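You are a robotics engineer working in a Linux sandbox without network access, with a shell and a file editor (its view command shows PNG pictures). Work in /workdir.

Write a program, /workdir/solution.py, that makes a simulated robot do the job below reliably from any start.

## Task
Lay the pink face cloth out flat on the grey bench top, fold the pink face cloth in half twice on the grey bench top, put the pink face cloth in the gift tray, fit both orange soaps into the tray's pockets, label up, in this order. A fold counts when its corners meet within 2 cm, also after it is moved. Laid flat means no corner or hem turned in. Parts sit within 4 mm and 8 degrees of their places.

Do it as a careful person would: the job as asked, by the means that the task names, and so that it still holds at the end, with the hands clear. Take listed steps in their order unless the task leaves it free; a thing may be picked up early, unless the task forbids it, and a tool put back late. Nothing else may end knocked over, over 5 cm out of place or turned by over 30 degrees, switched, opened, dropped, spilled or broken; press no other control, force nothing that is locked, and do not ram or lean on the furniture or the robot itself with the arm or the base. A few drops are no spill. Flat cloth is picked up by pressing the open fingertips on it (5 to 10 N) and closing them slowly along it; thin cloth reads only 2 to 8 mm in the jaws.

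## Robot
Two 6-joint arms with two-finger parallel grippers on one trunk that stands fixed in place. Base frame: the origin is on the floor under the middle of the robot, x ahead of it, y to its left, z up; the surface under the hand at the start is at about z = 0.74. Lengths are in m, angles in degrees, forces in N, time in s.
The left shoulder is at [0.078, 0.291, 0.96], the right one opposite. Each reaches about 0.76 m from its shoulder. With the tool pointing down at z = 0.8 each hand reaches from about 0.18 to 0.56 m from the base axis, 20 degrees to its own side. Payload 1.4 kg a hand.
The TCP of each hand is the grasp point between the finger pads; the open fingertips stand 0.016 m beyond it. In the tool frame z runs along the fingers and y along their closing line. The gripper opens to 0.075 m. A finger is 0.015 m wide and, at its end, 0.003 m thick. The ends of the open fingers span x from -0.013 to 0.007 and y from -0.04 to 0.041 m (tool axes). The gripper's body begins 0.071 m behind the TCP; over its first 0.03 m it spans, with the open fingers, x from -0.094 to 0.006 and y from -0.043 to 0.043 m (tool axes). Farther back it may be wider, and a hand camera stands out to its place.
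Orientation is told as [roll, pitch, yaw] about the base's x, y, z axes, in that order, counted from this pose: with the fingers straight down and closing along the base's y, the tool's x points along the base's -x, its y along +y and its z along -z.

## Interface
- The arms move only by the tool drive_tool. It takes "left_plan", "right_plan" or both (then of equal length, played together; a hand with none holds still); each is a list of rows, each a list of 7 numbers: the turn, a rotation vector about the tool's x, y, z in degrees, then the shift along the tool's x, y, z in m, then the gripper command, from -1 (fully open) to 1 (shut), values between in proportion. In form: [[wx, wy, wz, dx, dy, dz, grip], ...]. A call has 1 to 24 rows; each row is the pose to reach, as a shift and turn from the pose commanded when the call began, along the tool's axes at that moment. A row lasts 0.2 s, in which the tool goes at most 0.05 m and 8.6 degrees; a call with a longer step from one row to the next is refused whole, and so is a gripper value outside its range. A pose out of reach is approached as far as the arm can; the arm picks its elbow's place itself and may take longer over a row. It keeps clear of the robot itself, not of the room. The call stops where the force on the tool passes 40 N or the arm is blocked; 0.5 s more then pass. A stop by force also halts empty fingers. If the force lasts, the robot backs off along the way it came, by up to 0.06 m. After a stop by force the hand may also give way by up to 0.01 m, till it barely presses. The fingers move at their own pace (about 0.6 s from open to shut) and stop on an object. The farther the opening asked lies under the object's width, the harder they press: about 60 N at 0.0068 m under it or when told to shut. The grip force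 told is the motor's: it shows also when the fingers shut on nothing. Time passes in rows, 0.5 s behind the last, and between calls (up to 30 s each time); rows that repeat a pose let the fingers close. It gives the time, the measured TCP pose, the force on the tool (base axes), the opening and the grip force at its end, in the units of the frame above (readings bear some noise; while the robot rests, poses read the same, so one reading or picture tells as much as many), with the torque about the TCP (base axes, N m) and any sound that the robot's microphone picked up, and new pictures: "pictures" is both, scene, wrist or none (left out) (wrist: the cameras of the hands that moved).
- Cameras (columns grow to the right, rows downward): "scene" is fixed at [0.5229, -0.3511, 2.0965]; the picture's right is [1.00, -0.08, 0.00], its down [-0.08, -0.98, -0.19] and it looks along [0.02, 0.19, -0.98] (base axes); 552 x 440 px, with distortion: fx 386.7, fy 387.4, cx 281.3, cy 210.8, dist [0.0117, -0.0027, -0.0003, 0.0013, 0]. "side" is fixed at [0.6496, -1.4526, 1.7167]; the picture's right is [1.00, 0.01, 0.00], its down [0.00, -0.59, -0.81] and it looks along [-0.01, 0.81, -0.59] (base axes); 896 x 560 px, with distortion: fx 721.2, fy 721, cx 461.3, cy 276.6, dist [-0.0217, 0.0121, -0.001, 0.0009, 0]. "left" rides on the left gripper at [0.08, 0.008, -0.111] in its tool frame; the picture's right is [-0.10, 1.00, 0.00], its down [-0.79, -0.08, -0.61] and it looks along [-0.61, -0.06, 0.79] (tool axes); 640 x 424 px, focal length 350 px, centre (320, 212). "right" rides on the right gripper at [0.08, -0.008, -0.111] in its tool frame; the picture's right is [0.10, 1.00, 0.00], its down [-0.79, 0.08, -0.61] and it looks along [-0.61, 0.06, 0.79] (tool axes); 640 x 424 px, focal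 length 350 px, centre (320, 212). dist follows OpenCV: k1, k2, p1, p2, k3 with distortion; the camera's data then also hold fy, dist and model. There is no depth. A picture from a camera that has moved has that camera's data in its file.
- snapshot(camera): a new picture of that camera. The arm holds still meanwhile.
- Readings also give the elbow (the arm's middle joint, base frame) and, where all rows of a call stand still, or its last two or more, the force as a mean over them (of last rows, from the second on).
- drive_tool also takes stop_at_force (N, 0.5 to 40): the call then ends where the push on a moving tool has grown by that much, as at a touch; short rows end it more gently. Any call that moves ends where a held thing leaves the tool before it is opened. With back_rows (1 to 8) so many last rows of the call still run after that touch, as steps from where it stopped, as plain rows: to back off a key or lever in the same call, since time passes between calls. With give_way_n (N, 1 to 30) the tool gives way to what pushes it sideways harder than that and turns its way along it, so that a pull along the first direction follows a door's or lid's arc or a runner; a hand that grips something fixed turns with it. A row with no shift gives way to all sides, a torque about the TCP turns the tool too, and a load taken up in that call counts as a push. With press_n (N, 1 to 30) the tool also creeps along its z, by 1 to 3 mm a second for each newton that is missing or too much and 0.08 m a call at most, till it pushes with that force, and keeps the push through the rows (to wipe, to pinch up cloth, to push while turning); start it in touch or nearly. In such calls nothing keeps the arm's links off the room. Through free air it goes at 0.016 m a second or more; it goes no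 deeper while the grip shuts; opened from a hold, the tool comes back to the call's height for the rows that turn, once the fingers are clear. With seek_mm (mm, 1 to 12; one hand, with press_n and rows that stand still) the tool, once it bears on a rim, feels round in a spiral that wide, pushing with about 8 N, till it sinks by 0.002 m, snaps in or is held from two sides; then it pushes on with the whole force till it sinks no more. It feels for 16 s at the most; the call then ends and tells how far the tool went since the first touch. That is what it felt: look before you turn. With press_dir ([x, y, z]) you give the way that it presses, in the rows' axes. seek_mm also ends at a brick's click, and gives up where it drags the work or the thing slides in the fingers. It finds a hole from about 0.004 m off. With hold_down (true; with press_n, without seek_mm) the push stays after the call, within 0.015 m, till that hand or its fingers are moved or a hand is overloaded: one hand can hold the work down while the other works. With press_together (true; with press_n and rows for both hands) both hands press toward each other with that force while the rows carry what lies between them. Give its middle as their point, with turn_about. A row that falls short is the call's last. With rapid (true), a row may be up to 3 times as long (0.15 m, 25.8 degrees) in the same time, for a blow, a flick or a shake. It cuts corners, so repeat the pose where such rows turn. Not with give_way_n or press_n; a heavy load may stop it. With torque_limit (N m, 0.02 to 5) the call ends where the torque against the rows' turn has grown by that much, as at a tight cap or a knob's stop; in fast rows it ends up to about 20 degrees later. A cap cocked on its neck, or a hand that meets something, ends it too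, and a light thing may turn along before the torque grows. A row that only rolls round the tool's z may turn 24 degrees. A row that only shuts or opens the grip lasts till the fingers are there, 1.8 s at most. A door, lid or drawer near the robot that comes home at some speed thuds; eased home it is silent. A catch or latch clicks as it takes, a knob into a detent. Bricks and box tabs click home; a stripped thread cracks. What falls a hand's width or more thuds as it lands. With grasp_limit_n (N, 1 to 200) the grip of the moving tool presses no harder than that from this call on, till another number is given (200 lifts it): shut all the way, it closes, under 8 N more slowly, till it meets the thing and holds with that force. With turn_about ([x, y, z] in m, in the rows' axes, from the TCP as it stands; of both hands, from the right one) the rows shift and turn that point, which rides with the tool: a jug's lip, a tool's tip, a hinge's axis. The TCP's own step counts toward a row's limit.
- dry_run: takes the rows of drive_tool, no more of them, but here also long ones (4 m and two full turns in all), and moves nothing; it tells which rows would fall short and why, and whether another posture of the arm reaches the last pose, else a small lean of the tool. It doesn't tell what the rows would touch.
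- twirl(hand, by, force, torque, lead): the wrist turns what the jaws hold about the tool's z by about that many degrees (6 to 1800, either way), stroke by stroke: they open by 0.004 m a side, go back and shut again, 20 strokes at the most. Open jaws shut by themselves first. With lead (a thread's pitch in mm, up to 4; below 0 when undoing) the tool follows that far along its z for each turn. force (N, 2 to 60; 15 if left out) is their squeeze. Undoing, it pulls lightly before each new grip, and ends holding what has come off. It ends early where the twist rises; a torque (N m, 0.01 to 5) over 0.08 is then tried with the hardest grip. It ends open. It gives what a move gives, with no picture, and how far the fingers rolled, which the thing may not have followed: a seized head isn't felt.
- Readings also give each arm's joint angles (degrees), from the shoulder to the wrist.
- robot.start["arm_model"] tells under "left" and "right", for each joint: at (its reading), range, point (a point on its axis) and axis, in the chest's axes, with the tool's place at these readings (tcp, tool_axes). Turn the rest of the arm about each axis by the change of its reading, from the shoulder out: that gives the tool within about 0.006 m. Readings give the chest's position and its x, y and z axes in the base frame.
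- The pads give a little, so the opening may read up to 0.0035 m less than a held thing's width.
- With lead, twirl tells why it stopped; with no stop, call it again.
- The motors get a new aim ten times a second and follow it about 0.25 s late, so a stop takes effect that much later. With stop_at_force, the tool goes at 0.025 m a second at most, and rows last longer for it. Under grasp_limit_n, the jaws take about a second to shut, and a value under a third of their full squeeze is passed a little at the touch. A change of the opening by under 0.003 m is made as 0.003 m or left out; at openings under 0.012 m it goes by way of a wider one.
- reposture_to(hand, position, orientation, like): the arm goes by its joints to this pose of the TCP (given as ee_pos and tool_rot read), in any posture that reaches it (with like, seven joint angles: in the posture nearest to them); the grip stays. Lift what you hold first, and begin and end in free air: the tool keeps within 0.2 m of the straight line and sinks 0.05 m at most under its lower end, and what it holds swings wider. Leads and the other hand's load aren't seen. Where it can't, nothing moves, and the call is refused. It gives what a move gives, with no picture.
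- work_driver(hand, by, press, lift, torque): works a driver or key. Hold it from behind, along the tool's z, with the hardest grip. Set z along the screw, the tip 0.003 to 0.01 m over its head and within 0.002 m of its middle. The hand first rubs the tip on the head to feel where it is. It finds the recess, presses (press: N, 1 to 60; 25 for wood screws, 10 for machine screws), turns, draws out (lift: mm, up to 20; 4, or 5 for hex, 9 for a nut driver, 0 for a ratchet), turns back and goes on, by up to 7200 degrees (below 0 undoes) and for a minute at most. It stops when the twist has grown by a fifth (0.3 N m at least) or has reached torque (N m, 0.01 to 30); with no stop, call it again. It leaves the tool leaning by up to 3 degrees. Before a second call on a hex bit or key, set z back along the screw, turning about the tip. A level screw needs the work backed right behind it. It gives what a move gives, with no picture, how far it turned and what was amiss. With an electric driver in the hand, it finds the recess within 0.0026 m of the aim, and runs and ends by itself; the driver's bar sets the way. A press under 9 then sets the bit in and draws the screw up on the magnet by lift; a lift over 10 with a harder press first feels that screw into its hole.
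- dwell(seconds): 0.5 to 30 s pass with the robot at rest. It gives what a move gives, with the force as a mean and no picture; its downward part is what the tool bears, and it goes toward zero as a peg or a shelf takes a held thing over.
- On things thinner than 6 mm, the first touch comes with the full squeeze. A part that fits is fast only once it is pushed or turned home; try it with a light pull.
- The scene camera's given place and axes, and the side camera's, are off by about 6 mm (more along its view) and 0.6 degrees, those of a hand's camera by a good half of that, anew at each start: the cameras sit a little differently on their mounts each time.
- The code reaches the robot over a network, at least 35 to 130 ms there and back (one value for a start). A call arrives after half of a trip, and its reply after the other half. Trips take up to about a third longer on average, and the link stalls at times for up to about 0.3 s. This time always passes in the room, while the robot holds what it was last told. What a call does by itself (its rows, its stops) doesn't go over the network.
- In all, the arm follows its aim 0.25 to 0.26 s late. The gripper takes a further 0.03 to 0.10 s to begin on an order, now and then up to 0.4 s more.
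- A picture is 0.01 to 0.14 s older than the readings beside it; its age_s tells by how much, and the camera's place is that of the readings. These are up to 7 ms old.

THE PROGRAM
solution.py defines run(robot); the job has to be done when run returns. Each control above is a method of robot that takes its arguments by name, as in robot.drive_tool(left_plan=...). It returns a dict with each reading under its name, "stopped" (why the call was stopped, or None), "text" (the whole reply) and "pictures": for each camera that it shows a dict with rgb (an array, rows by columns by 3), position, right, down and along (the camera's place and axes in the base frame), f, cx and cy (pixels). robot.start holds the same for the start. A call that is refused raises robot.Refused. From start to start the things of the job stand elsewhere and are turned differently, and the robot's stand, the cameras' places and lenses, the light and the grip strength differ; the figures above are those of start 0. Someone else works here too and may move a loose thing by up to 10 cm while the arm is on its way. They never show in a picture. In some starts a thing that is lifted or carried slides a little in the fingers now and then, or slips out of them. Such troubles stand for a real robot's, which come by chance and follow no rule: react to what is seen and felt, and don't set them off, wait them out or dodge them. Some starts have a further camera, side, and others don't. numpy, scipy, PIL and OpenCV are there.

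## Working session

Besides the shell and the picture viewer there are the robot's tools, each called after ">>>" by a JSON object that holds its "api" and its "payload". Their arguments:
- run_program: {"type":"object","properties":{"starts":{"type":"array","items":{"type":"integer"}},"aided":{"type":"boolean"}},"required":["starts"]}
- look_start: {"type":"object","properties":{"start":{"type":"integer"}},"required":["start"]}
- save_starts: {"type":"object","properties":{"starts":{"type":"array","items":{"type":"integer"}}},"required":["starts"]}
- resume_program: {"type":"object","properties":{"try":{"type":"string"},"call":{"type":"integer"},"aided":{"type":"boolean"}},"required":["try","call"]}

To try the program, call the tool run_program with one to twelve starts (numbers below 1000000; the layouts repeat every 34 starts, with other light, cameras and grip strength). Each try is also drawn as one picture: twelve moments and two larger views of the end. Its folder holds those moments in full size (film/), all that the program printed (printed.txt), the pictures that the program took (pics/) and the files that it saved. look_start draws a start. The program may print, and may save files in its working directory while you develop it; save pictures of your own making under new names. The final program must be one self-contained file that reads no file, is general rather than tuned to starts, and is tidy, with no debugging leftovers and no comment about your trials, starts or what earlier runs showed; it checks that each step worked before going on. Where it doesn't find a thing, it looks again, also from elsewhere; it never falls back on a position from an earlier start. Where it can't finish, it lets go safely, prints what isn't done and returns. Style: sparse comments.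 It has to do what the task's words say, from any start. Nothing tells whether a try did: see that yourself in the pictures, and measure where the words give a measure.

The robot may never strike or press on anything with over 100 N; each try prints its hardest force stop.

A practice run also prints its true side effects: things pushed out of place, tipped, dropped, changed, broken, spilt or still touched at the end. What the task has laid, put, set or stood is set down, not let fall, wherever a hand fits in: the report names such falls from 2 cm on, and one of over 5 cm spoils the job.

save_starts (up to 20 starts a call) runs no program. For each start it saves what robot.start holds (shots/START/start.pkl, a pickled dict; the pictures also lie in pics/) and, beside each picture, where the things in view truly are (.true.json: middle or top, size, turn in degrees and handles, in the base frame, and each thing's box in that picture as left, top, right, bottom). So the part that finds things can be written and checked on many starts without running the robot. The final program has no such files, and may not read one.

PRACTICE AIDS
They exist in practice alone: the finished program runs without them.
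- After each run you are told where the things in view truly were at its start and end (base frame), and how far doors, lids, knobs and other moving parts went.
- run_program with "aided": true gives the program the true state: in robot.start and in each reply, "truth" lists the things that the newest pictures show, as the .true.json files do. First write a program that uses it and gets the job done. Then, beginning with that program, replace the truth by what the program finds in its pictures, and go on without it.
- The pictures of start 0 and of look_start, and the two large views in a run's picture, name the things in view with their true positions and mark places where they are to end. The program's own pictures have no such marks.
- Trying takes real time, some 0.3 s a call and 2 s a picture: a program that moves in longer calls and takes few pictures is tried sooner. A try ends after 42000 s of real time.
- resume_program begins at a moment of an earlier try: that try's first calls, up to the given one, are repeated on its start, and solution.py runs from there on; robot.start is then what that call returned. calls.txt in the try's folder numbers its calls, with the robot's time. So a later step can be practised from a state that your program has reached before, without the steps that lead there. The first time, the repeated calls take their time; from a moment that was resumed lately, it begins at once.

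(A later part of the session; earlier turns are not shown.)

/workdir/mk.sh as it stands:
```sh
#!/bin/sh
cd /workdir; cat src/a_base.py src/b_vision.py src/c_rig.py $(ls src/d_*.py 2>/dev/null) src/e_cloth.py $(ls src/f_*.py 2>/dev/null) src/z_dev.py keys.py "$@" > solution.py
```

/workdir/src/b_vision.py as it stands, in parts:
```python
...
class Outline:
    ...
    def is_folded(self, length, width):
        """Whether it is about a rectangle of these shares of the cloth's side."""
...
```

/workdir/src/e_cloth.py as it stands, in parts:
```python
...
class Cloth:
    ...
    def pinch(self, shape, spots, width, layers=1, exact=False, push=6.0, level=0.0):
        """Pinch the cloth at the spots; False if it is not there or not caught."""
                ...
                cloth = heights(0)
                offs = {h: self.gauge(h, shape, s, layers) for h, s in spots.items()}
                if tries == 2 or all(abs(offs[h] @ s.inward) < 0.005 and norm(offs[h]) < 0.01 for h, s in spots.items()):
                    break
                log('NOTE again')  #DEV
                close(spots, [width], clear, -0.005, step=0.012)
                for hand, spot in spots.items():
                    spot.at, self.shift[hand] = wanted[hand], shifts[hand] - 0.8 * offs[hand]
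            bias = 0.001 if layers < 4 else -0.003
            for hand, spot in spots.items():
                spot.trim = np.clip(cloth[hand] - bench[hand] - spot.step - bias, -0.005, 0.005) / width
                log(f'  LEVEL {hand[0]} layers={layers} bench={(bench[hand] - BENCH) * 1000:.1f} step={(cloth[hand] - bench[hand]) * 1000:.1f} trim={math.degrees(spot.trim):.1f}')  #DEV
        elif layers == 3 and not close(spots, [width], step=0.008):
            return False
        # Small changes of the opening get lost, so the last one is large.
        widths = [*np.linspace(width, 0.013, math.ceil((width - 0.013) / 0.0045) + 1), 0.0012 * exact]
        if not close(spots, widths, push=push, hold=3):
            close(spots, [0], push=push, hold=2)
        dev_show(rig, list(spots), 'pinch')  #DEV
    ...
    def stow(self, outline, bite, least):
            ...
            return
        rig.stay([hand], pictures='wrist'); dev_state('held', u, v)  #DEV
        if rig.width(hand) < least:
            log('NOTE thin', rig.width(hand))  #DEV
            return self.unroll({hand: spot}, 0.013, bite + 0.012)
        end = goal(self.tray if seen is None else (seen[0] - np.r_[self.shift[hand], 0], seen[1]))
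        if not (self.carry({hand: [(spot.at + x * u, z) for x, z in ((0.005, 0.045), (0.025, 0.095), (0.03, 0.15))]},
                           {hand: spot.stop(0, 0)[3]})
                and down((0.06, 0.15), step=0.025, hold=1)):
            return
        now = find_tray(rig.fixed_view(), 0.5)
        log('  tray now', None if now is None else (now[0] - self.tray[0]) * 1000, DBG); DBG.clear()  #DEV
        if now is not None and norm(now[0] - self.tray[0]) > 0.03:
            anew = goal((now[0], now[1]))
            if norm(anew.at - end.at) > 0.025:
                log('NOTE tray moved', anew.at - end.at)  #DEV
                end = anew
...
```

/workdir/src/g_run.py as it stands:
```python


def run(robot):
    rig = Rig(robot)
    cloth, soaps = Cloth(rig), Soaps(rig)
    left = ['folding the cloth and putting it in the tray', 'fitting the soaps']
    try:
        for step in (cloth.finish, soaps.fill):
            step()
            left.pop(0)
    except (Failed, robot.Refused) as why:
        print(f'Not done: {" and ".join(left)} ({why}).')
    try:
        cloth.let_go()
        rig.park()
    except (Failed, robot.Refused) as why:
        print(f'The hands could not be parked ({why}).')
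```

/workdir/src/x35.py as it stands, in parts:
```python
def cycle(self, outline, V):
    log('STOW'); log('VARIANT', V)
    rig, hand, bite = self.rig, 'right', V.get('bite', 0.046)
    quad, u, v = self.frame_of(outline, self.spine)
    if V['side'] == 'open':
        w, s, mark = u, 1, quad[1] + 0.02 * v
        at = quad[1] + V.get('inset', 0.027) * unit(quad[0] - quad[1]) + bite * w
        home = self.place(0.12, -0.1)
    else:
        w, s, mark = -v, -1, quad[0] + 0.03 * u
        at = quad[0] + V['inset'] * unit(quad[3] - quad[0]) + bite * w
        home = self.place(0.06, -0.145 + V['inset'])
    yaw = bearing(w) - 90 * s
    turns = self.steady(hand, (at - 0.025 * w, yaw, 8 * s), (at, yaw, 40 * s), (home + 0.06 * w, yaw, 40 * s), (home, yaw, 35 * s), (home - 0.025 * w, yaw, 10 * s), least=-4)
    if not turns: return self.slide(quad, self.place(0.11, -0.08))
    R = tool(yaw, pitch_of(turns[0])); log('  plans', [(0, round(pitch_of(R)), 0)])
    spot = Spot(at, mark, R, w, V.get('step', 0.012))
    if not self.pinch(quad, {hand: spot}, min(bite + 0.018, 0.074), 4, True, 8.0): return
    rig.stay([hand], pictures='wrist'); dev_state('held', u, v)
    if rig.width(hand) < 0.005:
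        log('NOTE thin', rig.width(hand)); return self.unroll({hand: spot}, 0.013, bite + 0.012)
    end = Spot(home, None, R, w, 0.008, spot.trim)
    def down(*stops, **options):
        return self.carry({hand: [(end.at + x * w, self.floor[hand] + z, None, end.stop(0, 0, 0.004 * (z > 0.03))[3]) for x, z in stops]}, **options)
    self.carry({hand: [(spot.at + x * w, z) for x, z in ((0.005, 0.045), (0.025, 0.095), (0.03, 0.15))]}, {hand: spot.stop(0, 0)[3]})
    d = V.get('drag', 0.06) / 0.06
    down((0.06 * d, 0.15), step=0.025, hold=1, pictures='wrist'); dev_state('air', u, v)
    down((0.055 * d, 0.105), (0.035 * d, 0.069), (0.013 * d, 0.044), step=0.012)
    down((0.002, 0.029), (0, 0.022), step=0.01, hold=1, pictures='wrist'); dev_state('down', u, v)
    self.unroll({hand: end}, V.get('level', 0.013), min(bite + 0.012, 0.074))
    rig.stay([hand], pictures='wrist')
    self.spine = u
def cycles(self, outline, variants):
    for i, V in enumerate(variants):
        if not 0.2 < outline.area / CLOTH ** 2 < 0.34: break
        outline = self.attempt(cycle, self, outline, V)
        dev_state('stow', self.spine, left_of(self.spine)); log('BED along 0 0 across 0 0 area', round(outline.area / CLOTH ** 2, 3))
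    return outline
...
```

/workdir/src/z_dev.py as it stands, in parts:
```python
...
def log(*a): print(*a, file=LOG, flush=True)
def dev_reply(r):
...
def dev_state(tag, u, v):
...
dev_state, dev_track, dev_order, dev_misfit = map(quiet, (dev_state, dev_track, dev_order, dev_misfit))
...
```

View /workdir/v/m0.png

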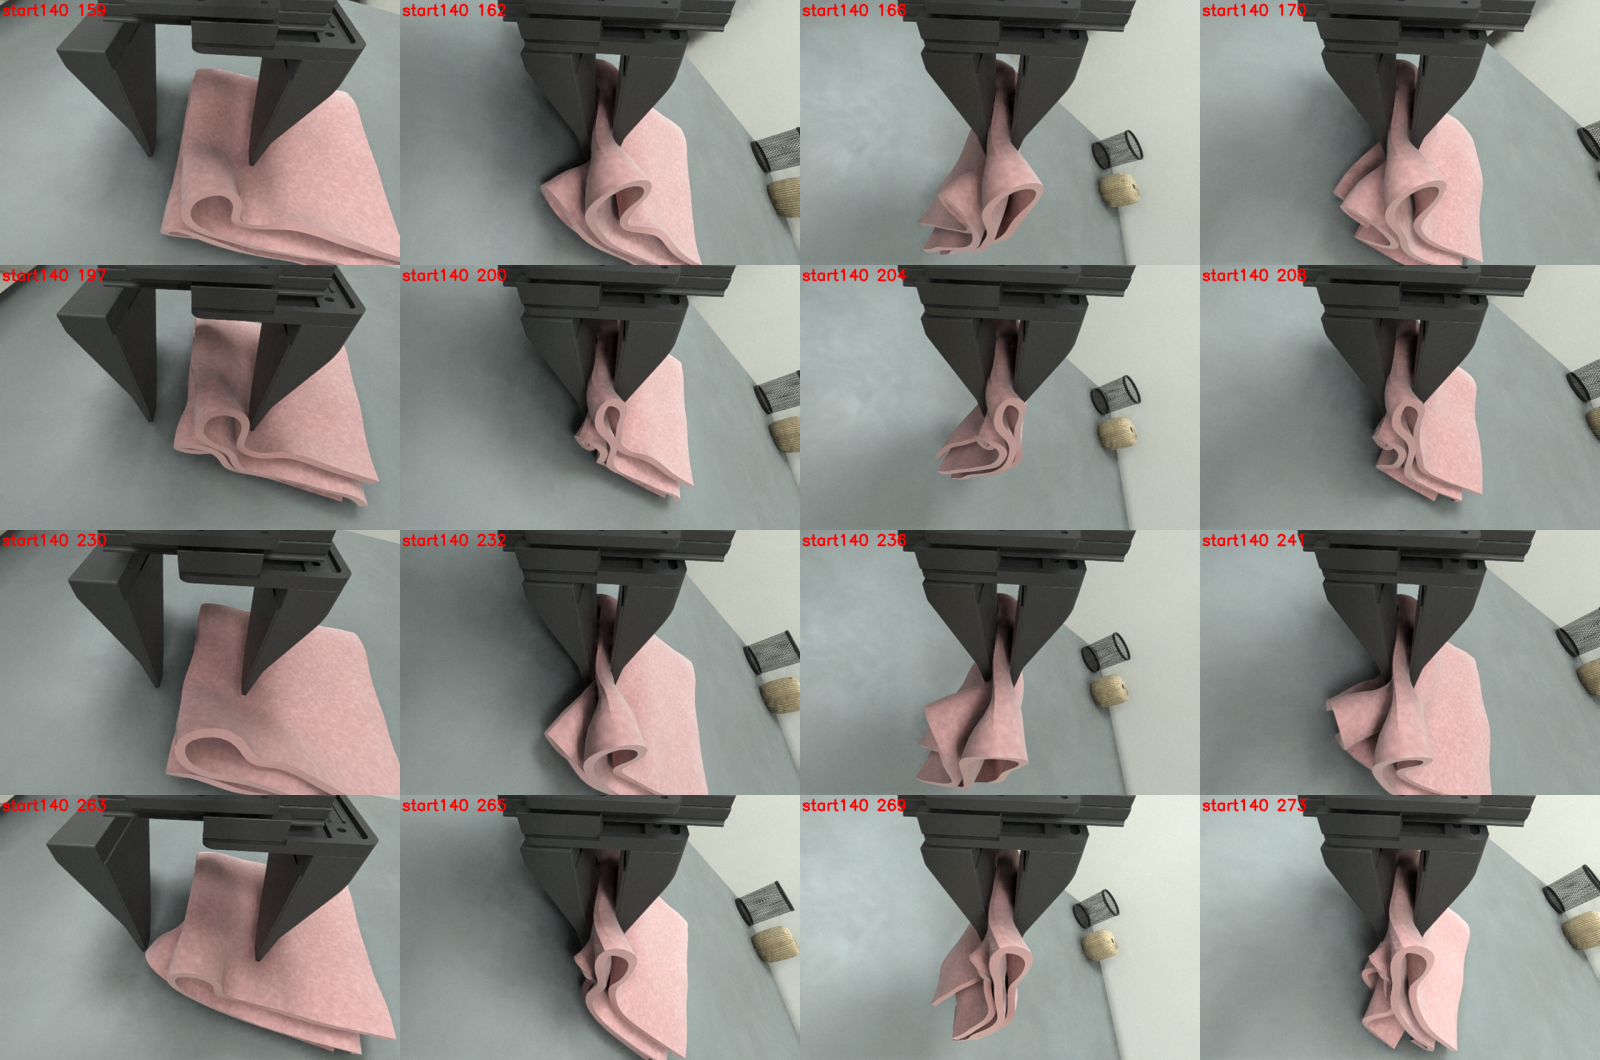

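```bash
cd /workdir; python3 - <<'E'
s=open('src/e_cloth.py').read()
s=s.replace("""            bias = 0.001 if layers < 4 else -0.003
""","""            bias = 0.001 if layers < 4 else -0.003
            if layers == 4: bias = VAR.get('bias', bias)  #DEV
""")
open('src/e_cloth.py','w').write(s)
s=open('src/x35.py').read()
s=s.replace("    if not self.pinch(quad, {hand: spot}, min(bite + 0.018, 0.074), 4, True, 8.0): return","    VAR['bias'] = V.get('bias', -0.003)\n    if not self.pinch(quad, {hand: spot}, min(bite + 0.018, 0.074), 4, True, V.get('push', 8.0)): return")
s=s.replace("step=0.025, hold=1, pictures='wrist'); dev_state('air', u, v)","step=0.025, hold=1)")
s=s.replace("if V['side'] == 'open':","if V.get('side', 'open') == 'open':")
open('src/x35.py','w').write(s)
E
cat > src/x36.py <<'E'
VARIANTS = [dict(n='big', bite=0.054), dict(n='pin', bite=0.054, level=0.004), dict(n='firm', bite=0.054, bias=0.0005, push=11.0, level=0.008), dict(n='corner', bite=0.054, inset=0.018)]
def put_in(self, outline):
    if not outline.is_folded(0.5, 0.5): return outline
    k = int(abs(self.rig.robot.start['pictures']['scene']['position'][0]) * 1e4)
    cycles(self, outline, [VARIANTS[(k + i) % len(VARIANTS)] for i in range(6)])
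    raise TimeoutError
Cloth.put_in = put_in
real_run=run
def run(robot):
    dev_reply(robot.start); VAR['cap']=CAP; VAR['crease']=True
    try: real_run(robot)
    except TimeoutError: pass
    except Exception: log('  | EXC',traceback.format_exc()[-600:])
    log('END',NOW[0])
CAP=450
E
./mk.sh src/g_run.py src/x35.py src/x36.py; W=0.0104 SEQ="[0,1,2,3,4]" python3 fake.py 4; grep EXC -A12 log.txt; grep -E "CREASE|SPAN|VARIANT|END" log.txt
```

```text
4 483.79999999999853
  SPAN [np.float64(281.7), np.float64(279.2)] 0
  SPAN [np.float64(282.5), np.float64(279.2)] 0
  SPAN [np.float64(315.2), np.float64(316.8)] 0
  SPAN [np.float64(316.9), np.float64(320.8)] 0
CREASE [array([11.976, 30.054]), array([11.974, 32.054])]
  SPAN [np.float64(228.8)] 0
  SPAN [np.float64(211.5)] 0
VARIANT {'n': 'corner', 'bite': 0.054, 'inset': 0.018}
VARIANT {'n': 'big', 'bite': 0.054}
VARIANT {'n': 'pin', 'bite': 0.054, 'level': 0.004}
VARIANT {'n': 'firm', 'bite': 0.054, 'bias': 0.0005, 'push': 11.0, 'level': 0.008}
VARIANT {'n': 'corner', 'bite': 0.054, 'inset': 0.018}
END 483.79999999999853
```

>>> {"api": "run_program", "payload": {"starts": [108,110,113,122,129,131,137,138,140,205,206,214], "aided": true}}

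```text
start 108: the program ran to its end; ended at 440 s after 338 calls; force stops 0; side effects: none; picture: runs/053_start108/film.png
truly, at the start (base frame, m): pink face cloth middle [0.563, 0.284, 0.758], its own corners [[0.553, 0.309, 0.742], [0.437, 0.252, 0.745], [0.486, 0.219, 0.762], [0.647, 0.232, 0.743]], 38% lying open; grey bench top top [0.545, -0.18, 0.74], turned -90.0 degrees; gift tray top [0.489, -0.25, 0.745], turned -167.0 degrees; wooden gift tray middle [0.459, -0.257, 0.756], turned -167.0 degrees; lemongrass guest soap middle [0.235, -0.226, 0.754], turned -102.0 degrees; lemongrass guest soap middle [0.219, -0.302, 0.754], turned -102.0 degrees; white soap tray middle [0.227, -0.264, 0.744], turned -102.0 degrees
truly, at the end (base frame, m): pink face cloth middle [0.401, 0.07, 0.753], its own corners [[0.445, 0.015, 0.766], [0.442, -0.001, 0.755], [0.449, -0.014, 0.743], [0.468, 0.009, 0.743]], 29% lying open; grey bench top top [0.545, -0.18, 0.74], turned -90.0 degrees; gift tray top [0.489, -0.25, 0.745], turned -167.0 degrees; wooden gift tray middle [0.459, -0.257, 0.756], turned -167.0 degrees; lemongrass guest soap middle [0.235, -0.226, 0.754], turned -102.0 degrees; lemongrass guest soap middle [0.219, -0.302, 0.754], turned -102.0 degrees; white soap tray middle [0.227, -0.264, 0.744], turned -102.0 degrees

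start 110: the program ran to its end; ended at 454 s after 342 calls; force stops 0; side effects: none; picture: runs/053_start110/film.png
truly, at the start (base frame, m): pink face cloth middle [0.598, 0.228, 0.756], its own corners [[0.598, 0.267, 0.743], [0.469, 0.212, 0.75], [0.531, 0.127, 0.745], [0.693, 0.175, 0.744]], 43% lying open; grey bench top top [0.545, -0.18, 0.74], turned -90.0 degrees; gift tray top [0.481, -0.342, 0.745], turned 159.0 degrees; wooden gift tray middle [0.452, -0.33, 0.756], turned 159.0 degrees; lemongrass guest soap middle [0.235, -0.284, 0.754], turned -98.0 degrees; lemongrass guest soap middle [0.224, -0.362, 0.754], turned -98.0 degrees; white soap tray middle [0.23, -0.323, 0.744], turned -98.0 degrees
truly, at the end (base frame, m): pink face cloth middle [0.427, 0.069, 0.757], its own corners [[0.485, 0.009, 0.769], [0.463, 0.0, 0.763], [0.449, 0.031, 0.752], [0.472, 0.019, 0.743]], 25% lying open; grey bench top top [0.545, -0.18, 0.74], turned -90.0 degrees; gift tray top [0.481, -0.342, 0.745], turned 159.0 degrees; wooden gift tray middle [0.452, -0.33, 0.756], turned 159.0 degrees; lemongrass guest soap middle [0.235, -0.284, 0.754], turned -98.0 degrees; lemongrass guest soap middle [0.224, -0.362, 0.754], turned -98.0 degrees; white soap tray middle [0.23, -0.323, 0.744], turned -98.0 degrees

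start 113: the program ran to its end; ended at 416 s after 322 calls; force stops 0; side effects: none; picture: runs/053_start113/film.png
truly, at the start (base frame, m): pink face cloth middle [0.587, 0.236, 0.757], its own corners [[0.582, 0.262, 0.743], [0.458, 0.246, 0.749], [0.508, 0.158, 0.747], [0.655, 0.157, 0.743]], 40% lying open; grey bench top top [0.595, -0.18, 0.74], turned -90.0 degrees; gift tray top [0.488, -0.293, 0.745], turned -78.0 degrees; wooden gift tray middle [0.495, -0.323, 0.756], turned -78.0 degrees; lemongrass guest soap middle [0.3, -0.281, 0.754], turned -99.0 degrees; lemongrass guest soap middle [0.289, -0.358, 0.754], turned -99.0 degrees; white soap tray middle [0.295, -0.319, 0.744], turned -99.0 degrees
truly, at the end (base frame, m): pink face cloth middle [0.396, 0.065, 0.752], its own corners [[0.463, 0.031, 0.761], [0.463, 0.016, 0.757], [0.463, 0.009, 0.752], [0.473, 0.001, 0.745]], 28% lying open; grey bench top top [0.595, -0.18, 0.74], turned -90.0 degrees; gift tray top [0.488, -0.293, 0.745], turned -78.0 degrees; wooden gift tray middle [0.495, -0.323, 0.756], turned -78.0 degrees; lemongrass guest soap middle [0.3, -0.281, 0.754], turned -99.0 degrees; lemongrass guest soap middle [0.289, -0.358, 0.754], turned -99.0 degrees; white soap tray middle [0.295, -0.319, 0.744], turned -99.0 degrees

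start 122: the program ran to its end; ended at 441 s after 322 calls; force stops 0; side effects: none; picture: runs/053_start122/film.png
truly, at the start (base frame, m): pink face cloth middle [0.581, 0.247, 0.755], its own corners [[0.58, 0.279, 0.742], [0.459, 0.284, 0.748], [0.482, 0.154, 0.743], [0.641, 0.157, 0.743]], 47% lying open; grey bench top top [0.595, -0.18, 0.74], turned -90.0 degrees; gift tray top [0.473, -0.265, 0.745], turned -90.0 degrees; wooden gift tray middle [0.473, -0.296, 0.756], turned -90.0 degrees; lemongrass guest soap middle [0.282, -0.262, 0.754], turned -102.0 degrees; lemongrass guest soap middle [0.266, -0.338, 0.754], turned -102.0 degrees; white soap tray middle [0.274, -0.3, 0.744], turned -102.0 degrees
truly, at the end (base frame, m): pink face cloth middle [0.395, 0.063, 0.757], its own corners [[0.469, 0.021, 0.768], [0.467, 0.019, 0.762], [0.453, 0.016, 0.743], [0.444, 0.015, 0.749]], 26% lying open; grey bench top top [0.595, -0.18, 0.74], turned -90.0 degrees; gift tray top [0.473, -0.265, 0.745], turned -90.0 degrees; wooden gift tray middle [0.473, -0.296, 0.756], turned -90.0 degrees; lemongrass guest soap middle [0.282, -0.262, 0.754], turned -102.0 degrees; lemongrass guest soap middle [0.266, -0.338, 0.754], turned -102.0 degrees; white soap tray middle [0.274, -0.3, 0.744], turned -102.0 degrees

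start 129: the program ran to its end; ended at 431 s after 328 calls; force stops 0; side effects: none; picture: runs/053_start129/film.png
truly, at the start (base frame, m): pink face cloth middle [0.587, 0.232, 0.757], its own corners [[0.579, 0.258, 0.743], [0.461, 0.209, 0.75], [0.521, 0.136, 0.751], [0.679, 0.176, 0.743]], 41% lying open; grey bench top top [0.545, -0.18, 0.74], turned -90.0 degrees; gift tray top [0.47, -0.243, 0.745], turned -113.0 degrees; wooden gift tray middle [0.458, -0.272, 0.756], turned -113.0 degrees; lemongrass guest soap middle [0.232, -0.26, 0.754], turned -83.0 degrees; lemongrass guest soap middle [0.241, -0.337, 0.754], turned -83.0 degrees; white soap tray middle [0.236, -0.299, 0.744], turned -83.0 degrees
truly, at the end (base frame, m): pink face cloth middle [0.394, 0.059, 0.752], its own corners [[0.434, -0.008, 0.765], [0.422, -0.022, 0.75], [0.429, -0.023, 0.743], [0.474, -0.006, 0.743]], 31% lying open; grey bench top top [0.545, -0.18, 0.74], turned -90.0 degrees; gift tray top [0.47, -0.243, 0.745], turned -113.0 degrees; wooden gift tray middle [0.458, -0.272, 0.756], turned -113.0 degrees; lemongrass guest soap middle [0.232, -0.26, 0.754], turned -83.0 degrees; lemongrass guest soap middle [0.241, -0.337, 0.754], turned -83.0 degrees; white soap tray middle [0.236, -0.299, 0.744], turned -83.0 degrees

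start 131: the program ran to its end; ended at 425 s after 318 calls; force stops 1, the hardest at 40 N; side effects: none; picture: runs/053_start131/film.png
truly, at the start (base frame, m): pink face cloth middle [0.549, 0.19, 0.758], its own corners [[0.549, 0.216, 0.742], [0.422, 0.211, 0.745], [0.452, 0.161, 0.76], [0.607, 0.104, 0.743]], 39% lying open; grey bench top top [0.545, -0.23, 0.74], turned -90.0 degrees; gift tray top [0.42, -0.467, 0.745], turned 90.0 degrees; wooden gift tray middle [0.42, -0.436, 0.756], turned 90.0 degrees; lemongrass guest soap middle [0.249, -0.308, 0.754], turned -114.0 degrees; lemongrass guest soap middle [0.217, -0.379, 0.754], turned -114.0 degrees; white soap tray middle [0.233, -0.344, 0.744], turned -114.0 degrees
truly, at the end (base frame, m): pink face cloth middle [0.397, 0.072, 0.755], its own corners [[0.451, 0.03, 0.777], [0.455, 0.029, 0.767], [0.47, 0.023, 0.743], [0.483, 0.034, 0.743]], 30% lying open; grey bench top top [0.545, -0.23, 0.74], turned -90.0 degrees; gift tray top [0.42, -0.467, 0.745], turned 90.0 degrees; wooden gift tray middle [0.42, -0.436, 0.756], turned 90.0 degrees; lemongrass guest soap middle [0.249, -0.308, 0.754], turned -114.0 degrees; lemongrass guest soap middle [0.217, -0.379, 0.754], turned -114.0 degrees; white soap tray middle [0.233, -0.344, 0.744], turned -114.0 degrees

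start 137: the program ran to its end; ended at 427 s after 319 calls; force stops 0; side effects: none; picture: runs/053_start137/film.png
truly, at the start (base frame, m): pink face cloth middle [0.524, 0.221, 0.757], its own corners [[0.512, 0.242, 0.743], [0.402, 0.179, 0.75], [0.48, 0.116, 0.748], [0.617, 0.178, 0.743]], 40% lying open; grey bench top top [0.545, -0.18, 0.74], turned -90.0 degrees; gift tray top [0.403, -0.285, 0.745], turned -84.0 degrees; wooden gift tray middle [0.406, -0.315, 0.756], turned -84.0 degrees; lemongrass guest soap middle [0.24, -0.281, 0.754], turned -90.0 degrees; lemongrass guest soap middle [0.24, -0.359, 0.754], turned -90.0 degrees; white soap tray middle [0.24, -0.32, 0.744], turned -90.0 degrees
truly, at the end (base frame, m): pink face cloth middle [0.403, 0.077, 0.754], its own corners [[0.458, 0.021, 0.764], [0.468, 0.018, 0.753], [0.473, 0.012, 0.746], [0.475, 0.038, 0.743]], 28% lying open; grey bench top top [0.545, -0.18, 0.74], turned -90.0 degrees; gift tray top [0.403, -0.285, 0.745], turned -84.0 degrees; wooden gift tray middle [0.406, -0.315, 0.756], turned -84.0 degrees; lemongrass guest soap middle [0.24, -0.281, 0.754], turned -90.0 degrees; lemongrass guest soap middle [0.24, -0.359, 0.754], turned -90.0 degrees; white soap tray middle [0.24, -0.32, 0.744], turned -90.0 degrees

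start 138: the program ran to its end; ended at 399 s after 315 calls; force stops 0; side effects: none; picture: runs/053_start138/film.png
truly, at the start (base frame, m): pink face cloth middle [0.692, 0.328, 0.758], its own corners [[0.685, 0.354, 0.743], [0.561, 0.329, 0.745], [0.607, 0.318, 0.764], [0.762, 0.249, 0.743]], 36% lying open; grey bench top top [0.595, -0.13, 0.74], turned -90.0 degrees; gift tray top [0.57, -0.204, 0.745], turned 169.0 degrees; wooden gift tray middle [0.54, -0.198, 0.756], turned 169.0 degrees; lemongrass guest soap middle [0.282, -0.236, 0.754], turned -97.0 degrees; lemongrass guest soap middle [0.273, -0.313, 0.754], turned -97.0 degrees; white soap tray middle [0.277, -0.274, 0.744], turned -97.0 degrees
truly, at the end (base frame, m): pink face cloth middle [0.411, 0.053, 0.755], its own corners [[0.458, -0.01, 0.762], [0.467, -0.015, 0.753], [0.461, -0.025, 0.745], [0.469, -0.008, 0.744]], 27% lying open; grey bench top top [0.595, -0.13, 0.74], turned -90.0 degrees; gift tray top [0.57, -0.204, 0.745], turned 169.0 degrees; wooden gift tray middle [0.54, -0.198, 0.756], turned 169.0 degrees; lemongrass guest soap middle [0.282, -0.236, 0.754], turned -97.0 degrees; lemongrass guest soap middle [0.273, -0.313, 0.754], turned -97.0 degrees; white soap tray middle [0.277, -0.274, 0.744], turned -97.0 degrees

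start 140: the program ran to its end; ended at 419 s after 319 calls; force stops 0; side effects: none; picture: runs/053_start140/film.png
truly, at the start (base frame, m): pink face cloth middle [0.625, 0.208, 0.755], its own corners [[0.624, 0.242, 0.742], [0.502, 0.247, 0.746], [0.527, 0.112, 0.743], [0.686, 0.118, 0.743]], 48% lying open; grey bench top top [0.545, -0.18, 0.74], turned -90.0 degrees; gift tray top [0.438, -0.208, 0.745], turned -79.0 degrees; wooden gift tray middle [0.444, -0.238, 0.756], turned -79.0 degrees; lemongrass guest soap middle [0.237, -0.267, 0.754], turned -87.0 degrees; lemongrass guest soap middle [0.241, -0.345, 0.754], turned -87.0 degrees; white soap tray middle [0.239, -0.306, 0.744], turned -87.0 degrees
truly, at the end (base frame, m): pink face cloth middle [0.403, 0.056, 0.752], its own corners [[0.466, 0.016, 0.763], [0.468, 0.0, 0.755], [0.477, -0.007, 0.743], [0.49, 0.019, 0.745]], 30% lying open; grey bench top top [0.545, -0.18, 0.74], turned -90.0 degrees; gift tray top [0.438, -0.208, 0.745], turned -79.0 degrees; wooden gift tray middle [0.444, -0.238, 0.756], turned -79.0 degrees; lemongrass guest soap middle [0.237, -0.267, 0.754], turned -87.0 degrees; lemongrass guest soap middle [0.241, -0.345, 0.754], turned -87.0 degrees; white soap tray middle [0.239, -0.306, 0.744], turned -87.0 degrees

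start 205: the program ran to its end; ended at 482 s after 351 calls; force stops 0; side effects: none; picture: runs/053_start205/film.png
truly, at the start (base frame, m): pink face cloth middle [0.524, 0.221, 0.757], its own corners [[0.512, 0.242, 0.743], [0.402, 0.179, 0.75], [0.48, 0.116, 0.748], [0.617, 0.178, 0.743]], 40% lying open; grey bench top top [0.545, -0.18, 0.74], turned -90.0 degrees; gift tray top [0.403, -0.285, 0.745], turned -84.0 degrees; wooden gift tray middle [0.406, -0.315, 0.756], turned -84.0 degrees; lemongrass guest soap middle [0.24, -0.281, 0.754], turned -90.0 degrees; lemongrass guest soap middle [0.24, -0.359, 0.754], turned -90.0 degrees; white soap tray middle [0.24, -0.32, 0.744], turned -90.0 degrees
truly, at the end (base frame, m): pink face cloth middle [0.408, 0.085, 0.754], its own corners [[0.478, 0.047, 0.766], [0.484, 0.037, 0.743], [0.476, 0.03, 0.752], [0.475, 0.031, 0.758]], 27% lying open; grey bench top top [0.545, -0.18, 0.74], turned -90.0 degrees; gift tray top [0.403, -0.285, 0.745], turned -84.0 degrees; wooden gift tray middle [0.406, -0.315, 0.756], turned -84.0 degrees; lemongrass guest soap middle [0.24, -0.281, 0.754], turned -90.0 degrees; lemongrass guest soap middle [0.24, -0.359, 0.754], turned -90.0 degrees; white soap tray middle [0.24, -0.32, 0.744], turned -90.0 degrees

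start 206: the program ran to its end; ended at 474 s after 351 calls; force stops 0; side effects: none; picture: runs/053_start206/film.png
truly, at the start (base frame, m): pink face cloth middle [0.692, 0.328, 0.758], its own corners [[0.685, 0.354, 0.743], [0.561, 0.329, 0.745], [0.607, 0.318, 0.764], [0.762, 0.249, 0.743]], 36% lying open; grey bench top top [0.595, -0.13, 0.74], turned -90.0 degrees; gift tray top [0.57, -0.204, 0.745], turned 169.0 degrees; wooden gift tray middle [0.54, -0.198, 0.756], turned 169.0 degrees; lemongrass guest soap middle [0.282, -0.236, 0.754], turned -97.0 degrees; lemongrass guest soap middle [0.273, -0.313, 0.754], turned -97.0 degrees; white soap tray middle [0.277, -0.274, 0.744], turned -97.0 degrees
truly, at the end (base frame, m): pink face cloth middle [0.401, 0.054, 0.753], its own corners [[0.461, 0.002, 0.762], [0.473, 0.005, 0.755], [0.465, 0.005, 0.749], [0.487, 0.009, 0.746]], 27% lying open; grey bench top top [0.595, -0.13, 0.74], turned -90.0 degrees; gift tray top [0.57, -0.204, 0.745], turned 169.0 degrees; wooden gift tray middle [0.54, -0.198, 0.756], turned 169.0 degrees; lemongrass guest soap middle [0.282, -0.236, 0.754], turned -97.0 degrees; lemongrass guest soap middle [0.273, -0.313, 0.754], turned -97.0 degrees; white soap tray middle [0.277, -0.274, 0.744], turned -97.0 degrees

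start 214: the program ran to its end; ended at 451 s after 343 calls; force stops 0; side effects: none; picture: runs/053_start214/film.png
truly, at the start (base frame, m): pink face cloth middle [0.613, 0.449, 0.758], its own corners [[0.604, 0.473, 0.743], [0.485, 0.457, 0.745], [0.521, 0.416, 0.761], [0.678, 0.367, 0.743]], 39% lying open; grey bench top top [0.595, -0.03, 0.74], turned -90.0 degrees; gift tray top [0.557, -0.184, 0.745], turned -140.0 degrees; wooden gift tray middle [0.534, -0.204, 0.756], turned -140.0 degrees; lemongrass guest soap middle [0.284, -0.128, 0.754], turned -98.0 degrees; lemongrass guest soap middle [0.274, -0.206, 0.754], turned -98.0 degrees; white soap tray middle [0.279, -0.167, 0.744], turned -98.0 degrees
truly, at the end (base frame, m): pink face cloth middle [0.388, 0.09, 0.754], its own corners [[0.444, 0.029, 0.764], [0.444, 0.028, 0.75], [0.45, 0.024, 0.743], [0.458, 0.044, 0.744]], 28% lying open; grey bench top top [0.595, -0.03, 0.74], turned -90.0 degrees; gift tray top [0.557, -0.184, 0.745], turned -140.0 degrees; wooden gift tray middle [0.534, -0.204, 0.756], turned -140.0 degrees; lemongrass guest soap middle [0.284, -0.128, 0.754], turned -98.0 degrees; lemongrass guest soap middle [0.274, -0.206, 0.754], turned -98.0 degrees; white soap tray middle [0.279, -0.167, 0.744], turned -98.0 degrees
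```

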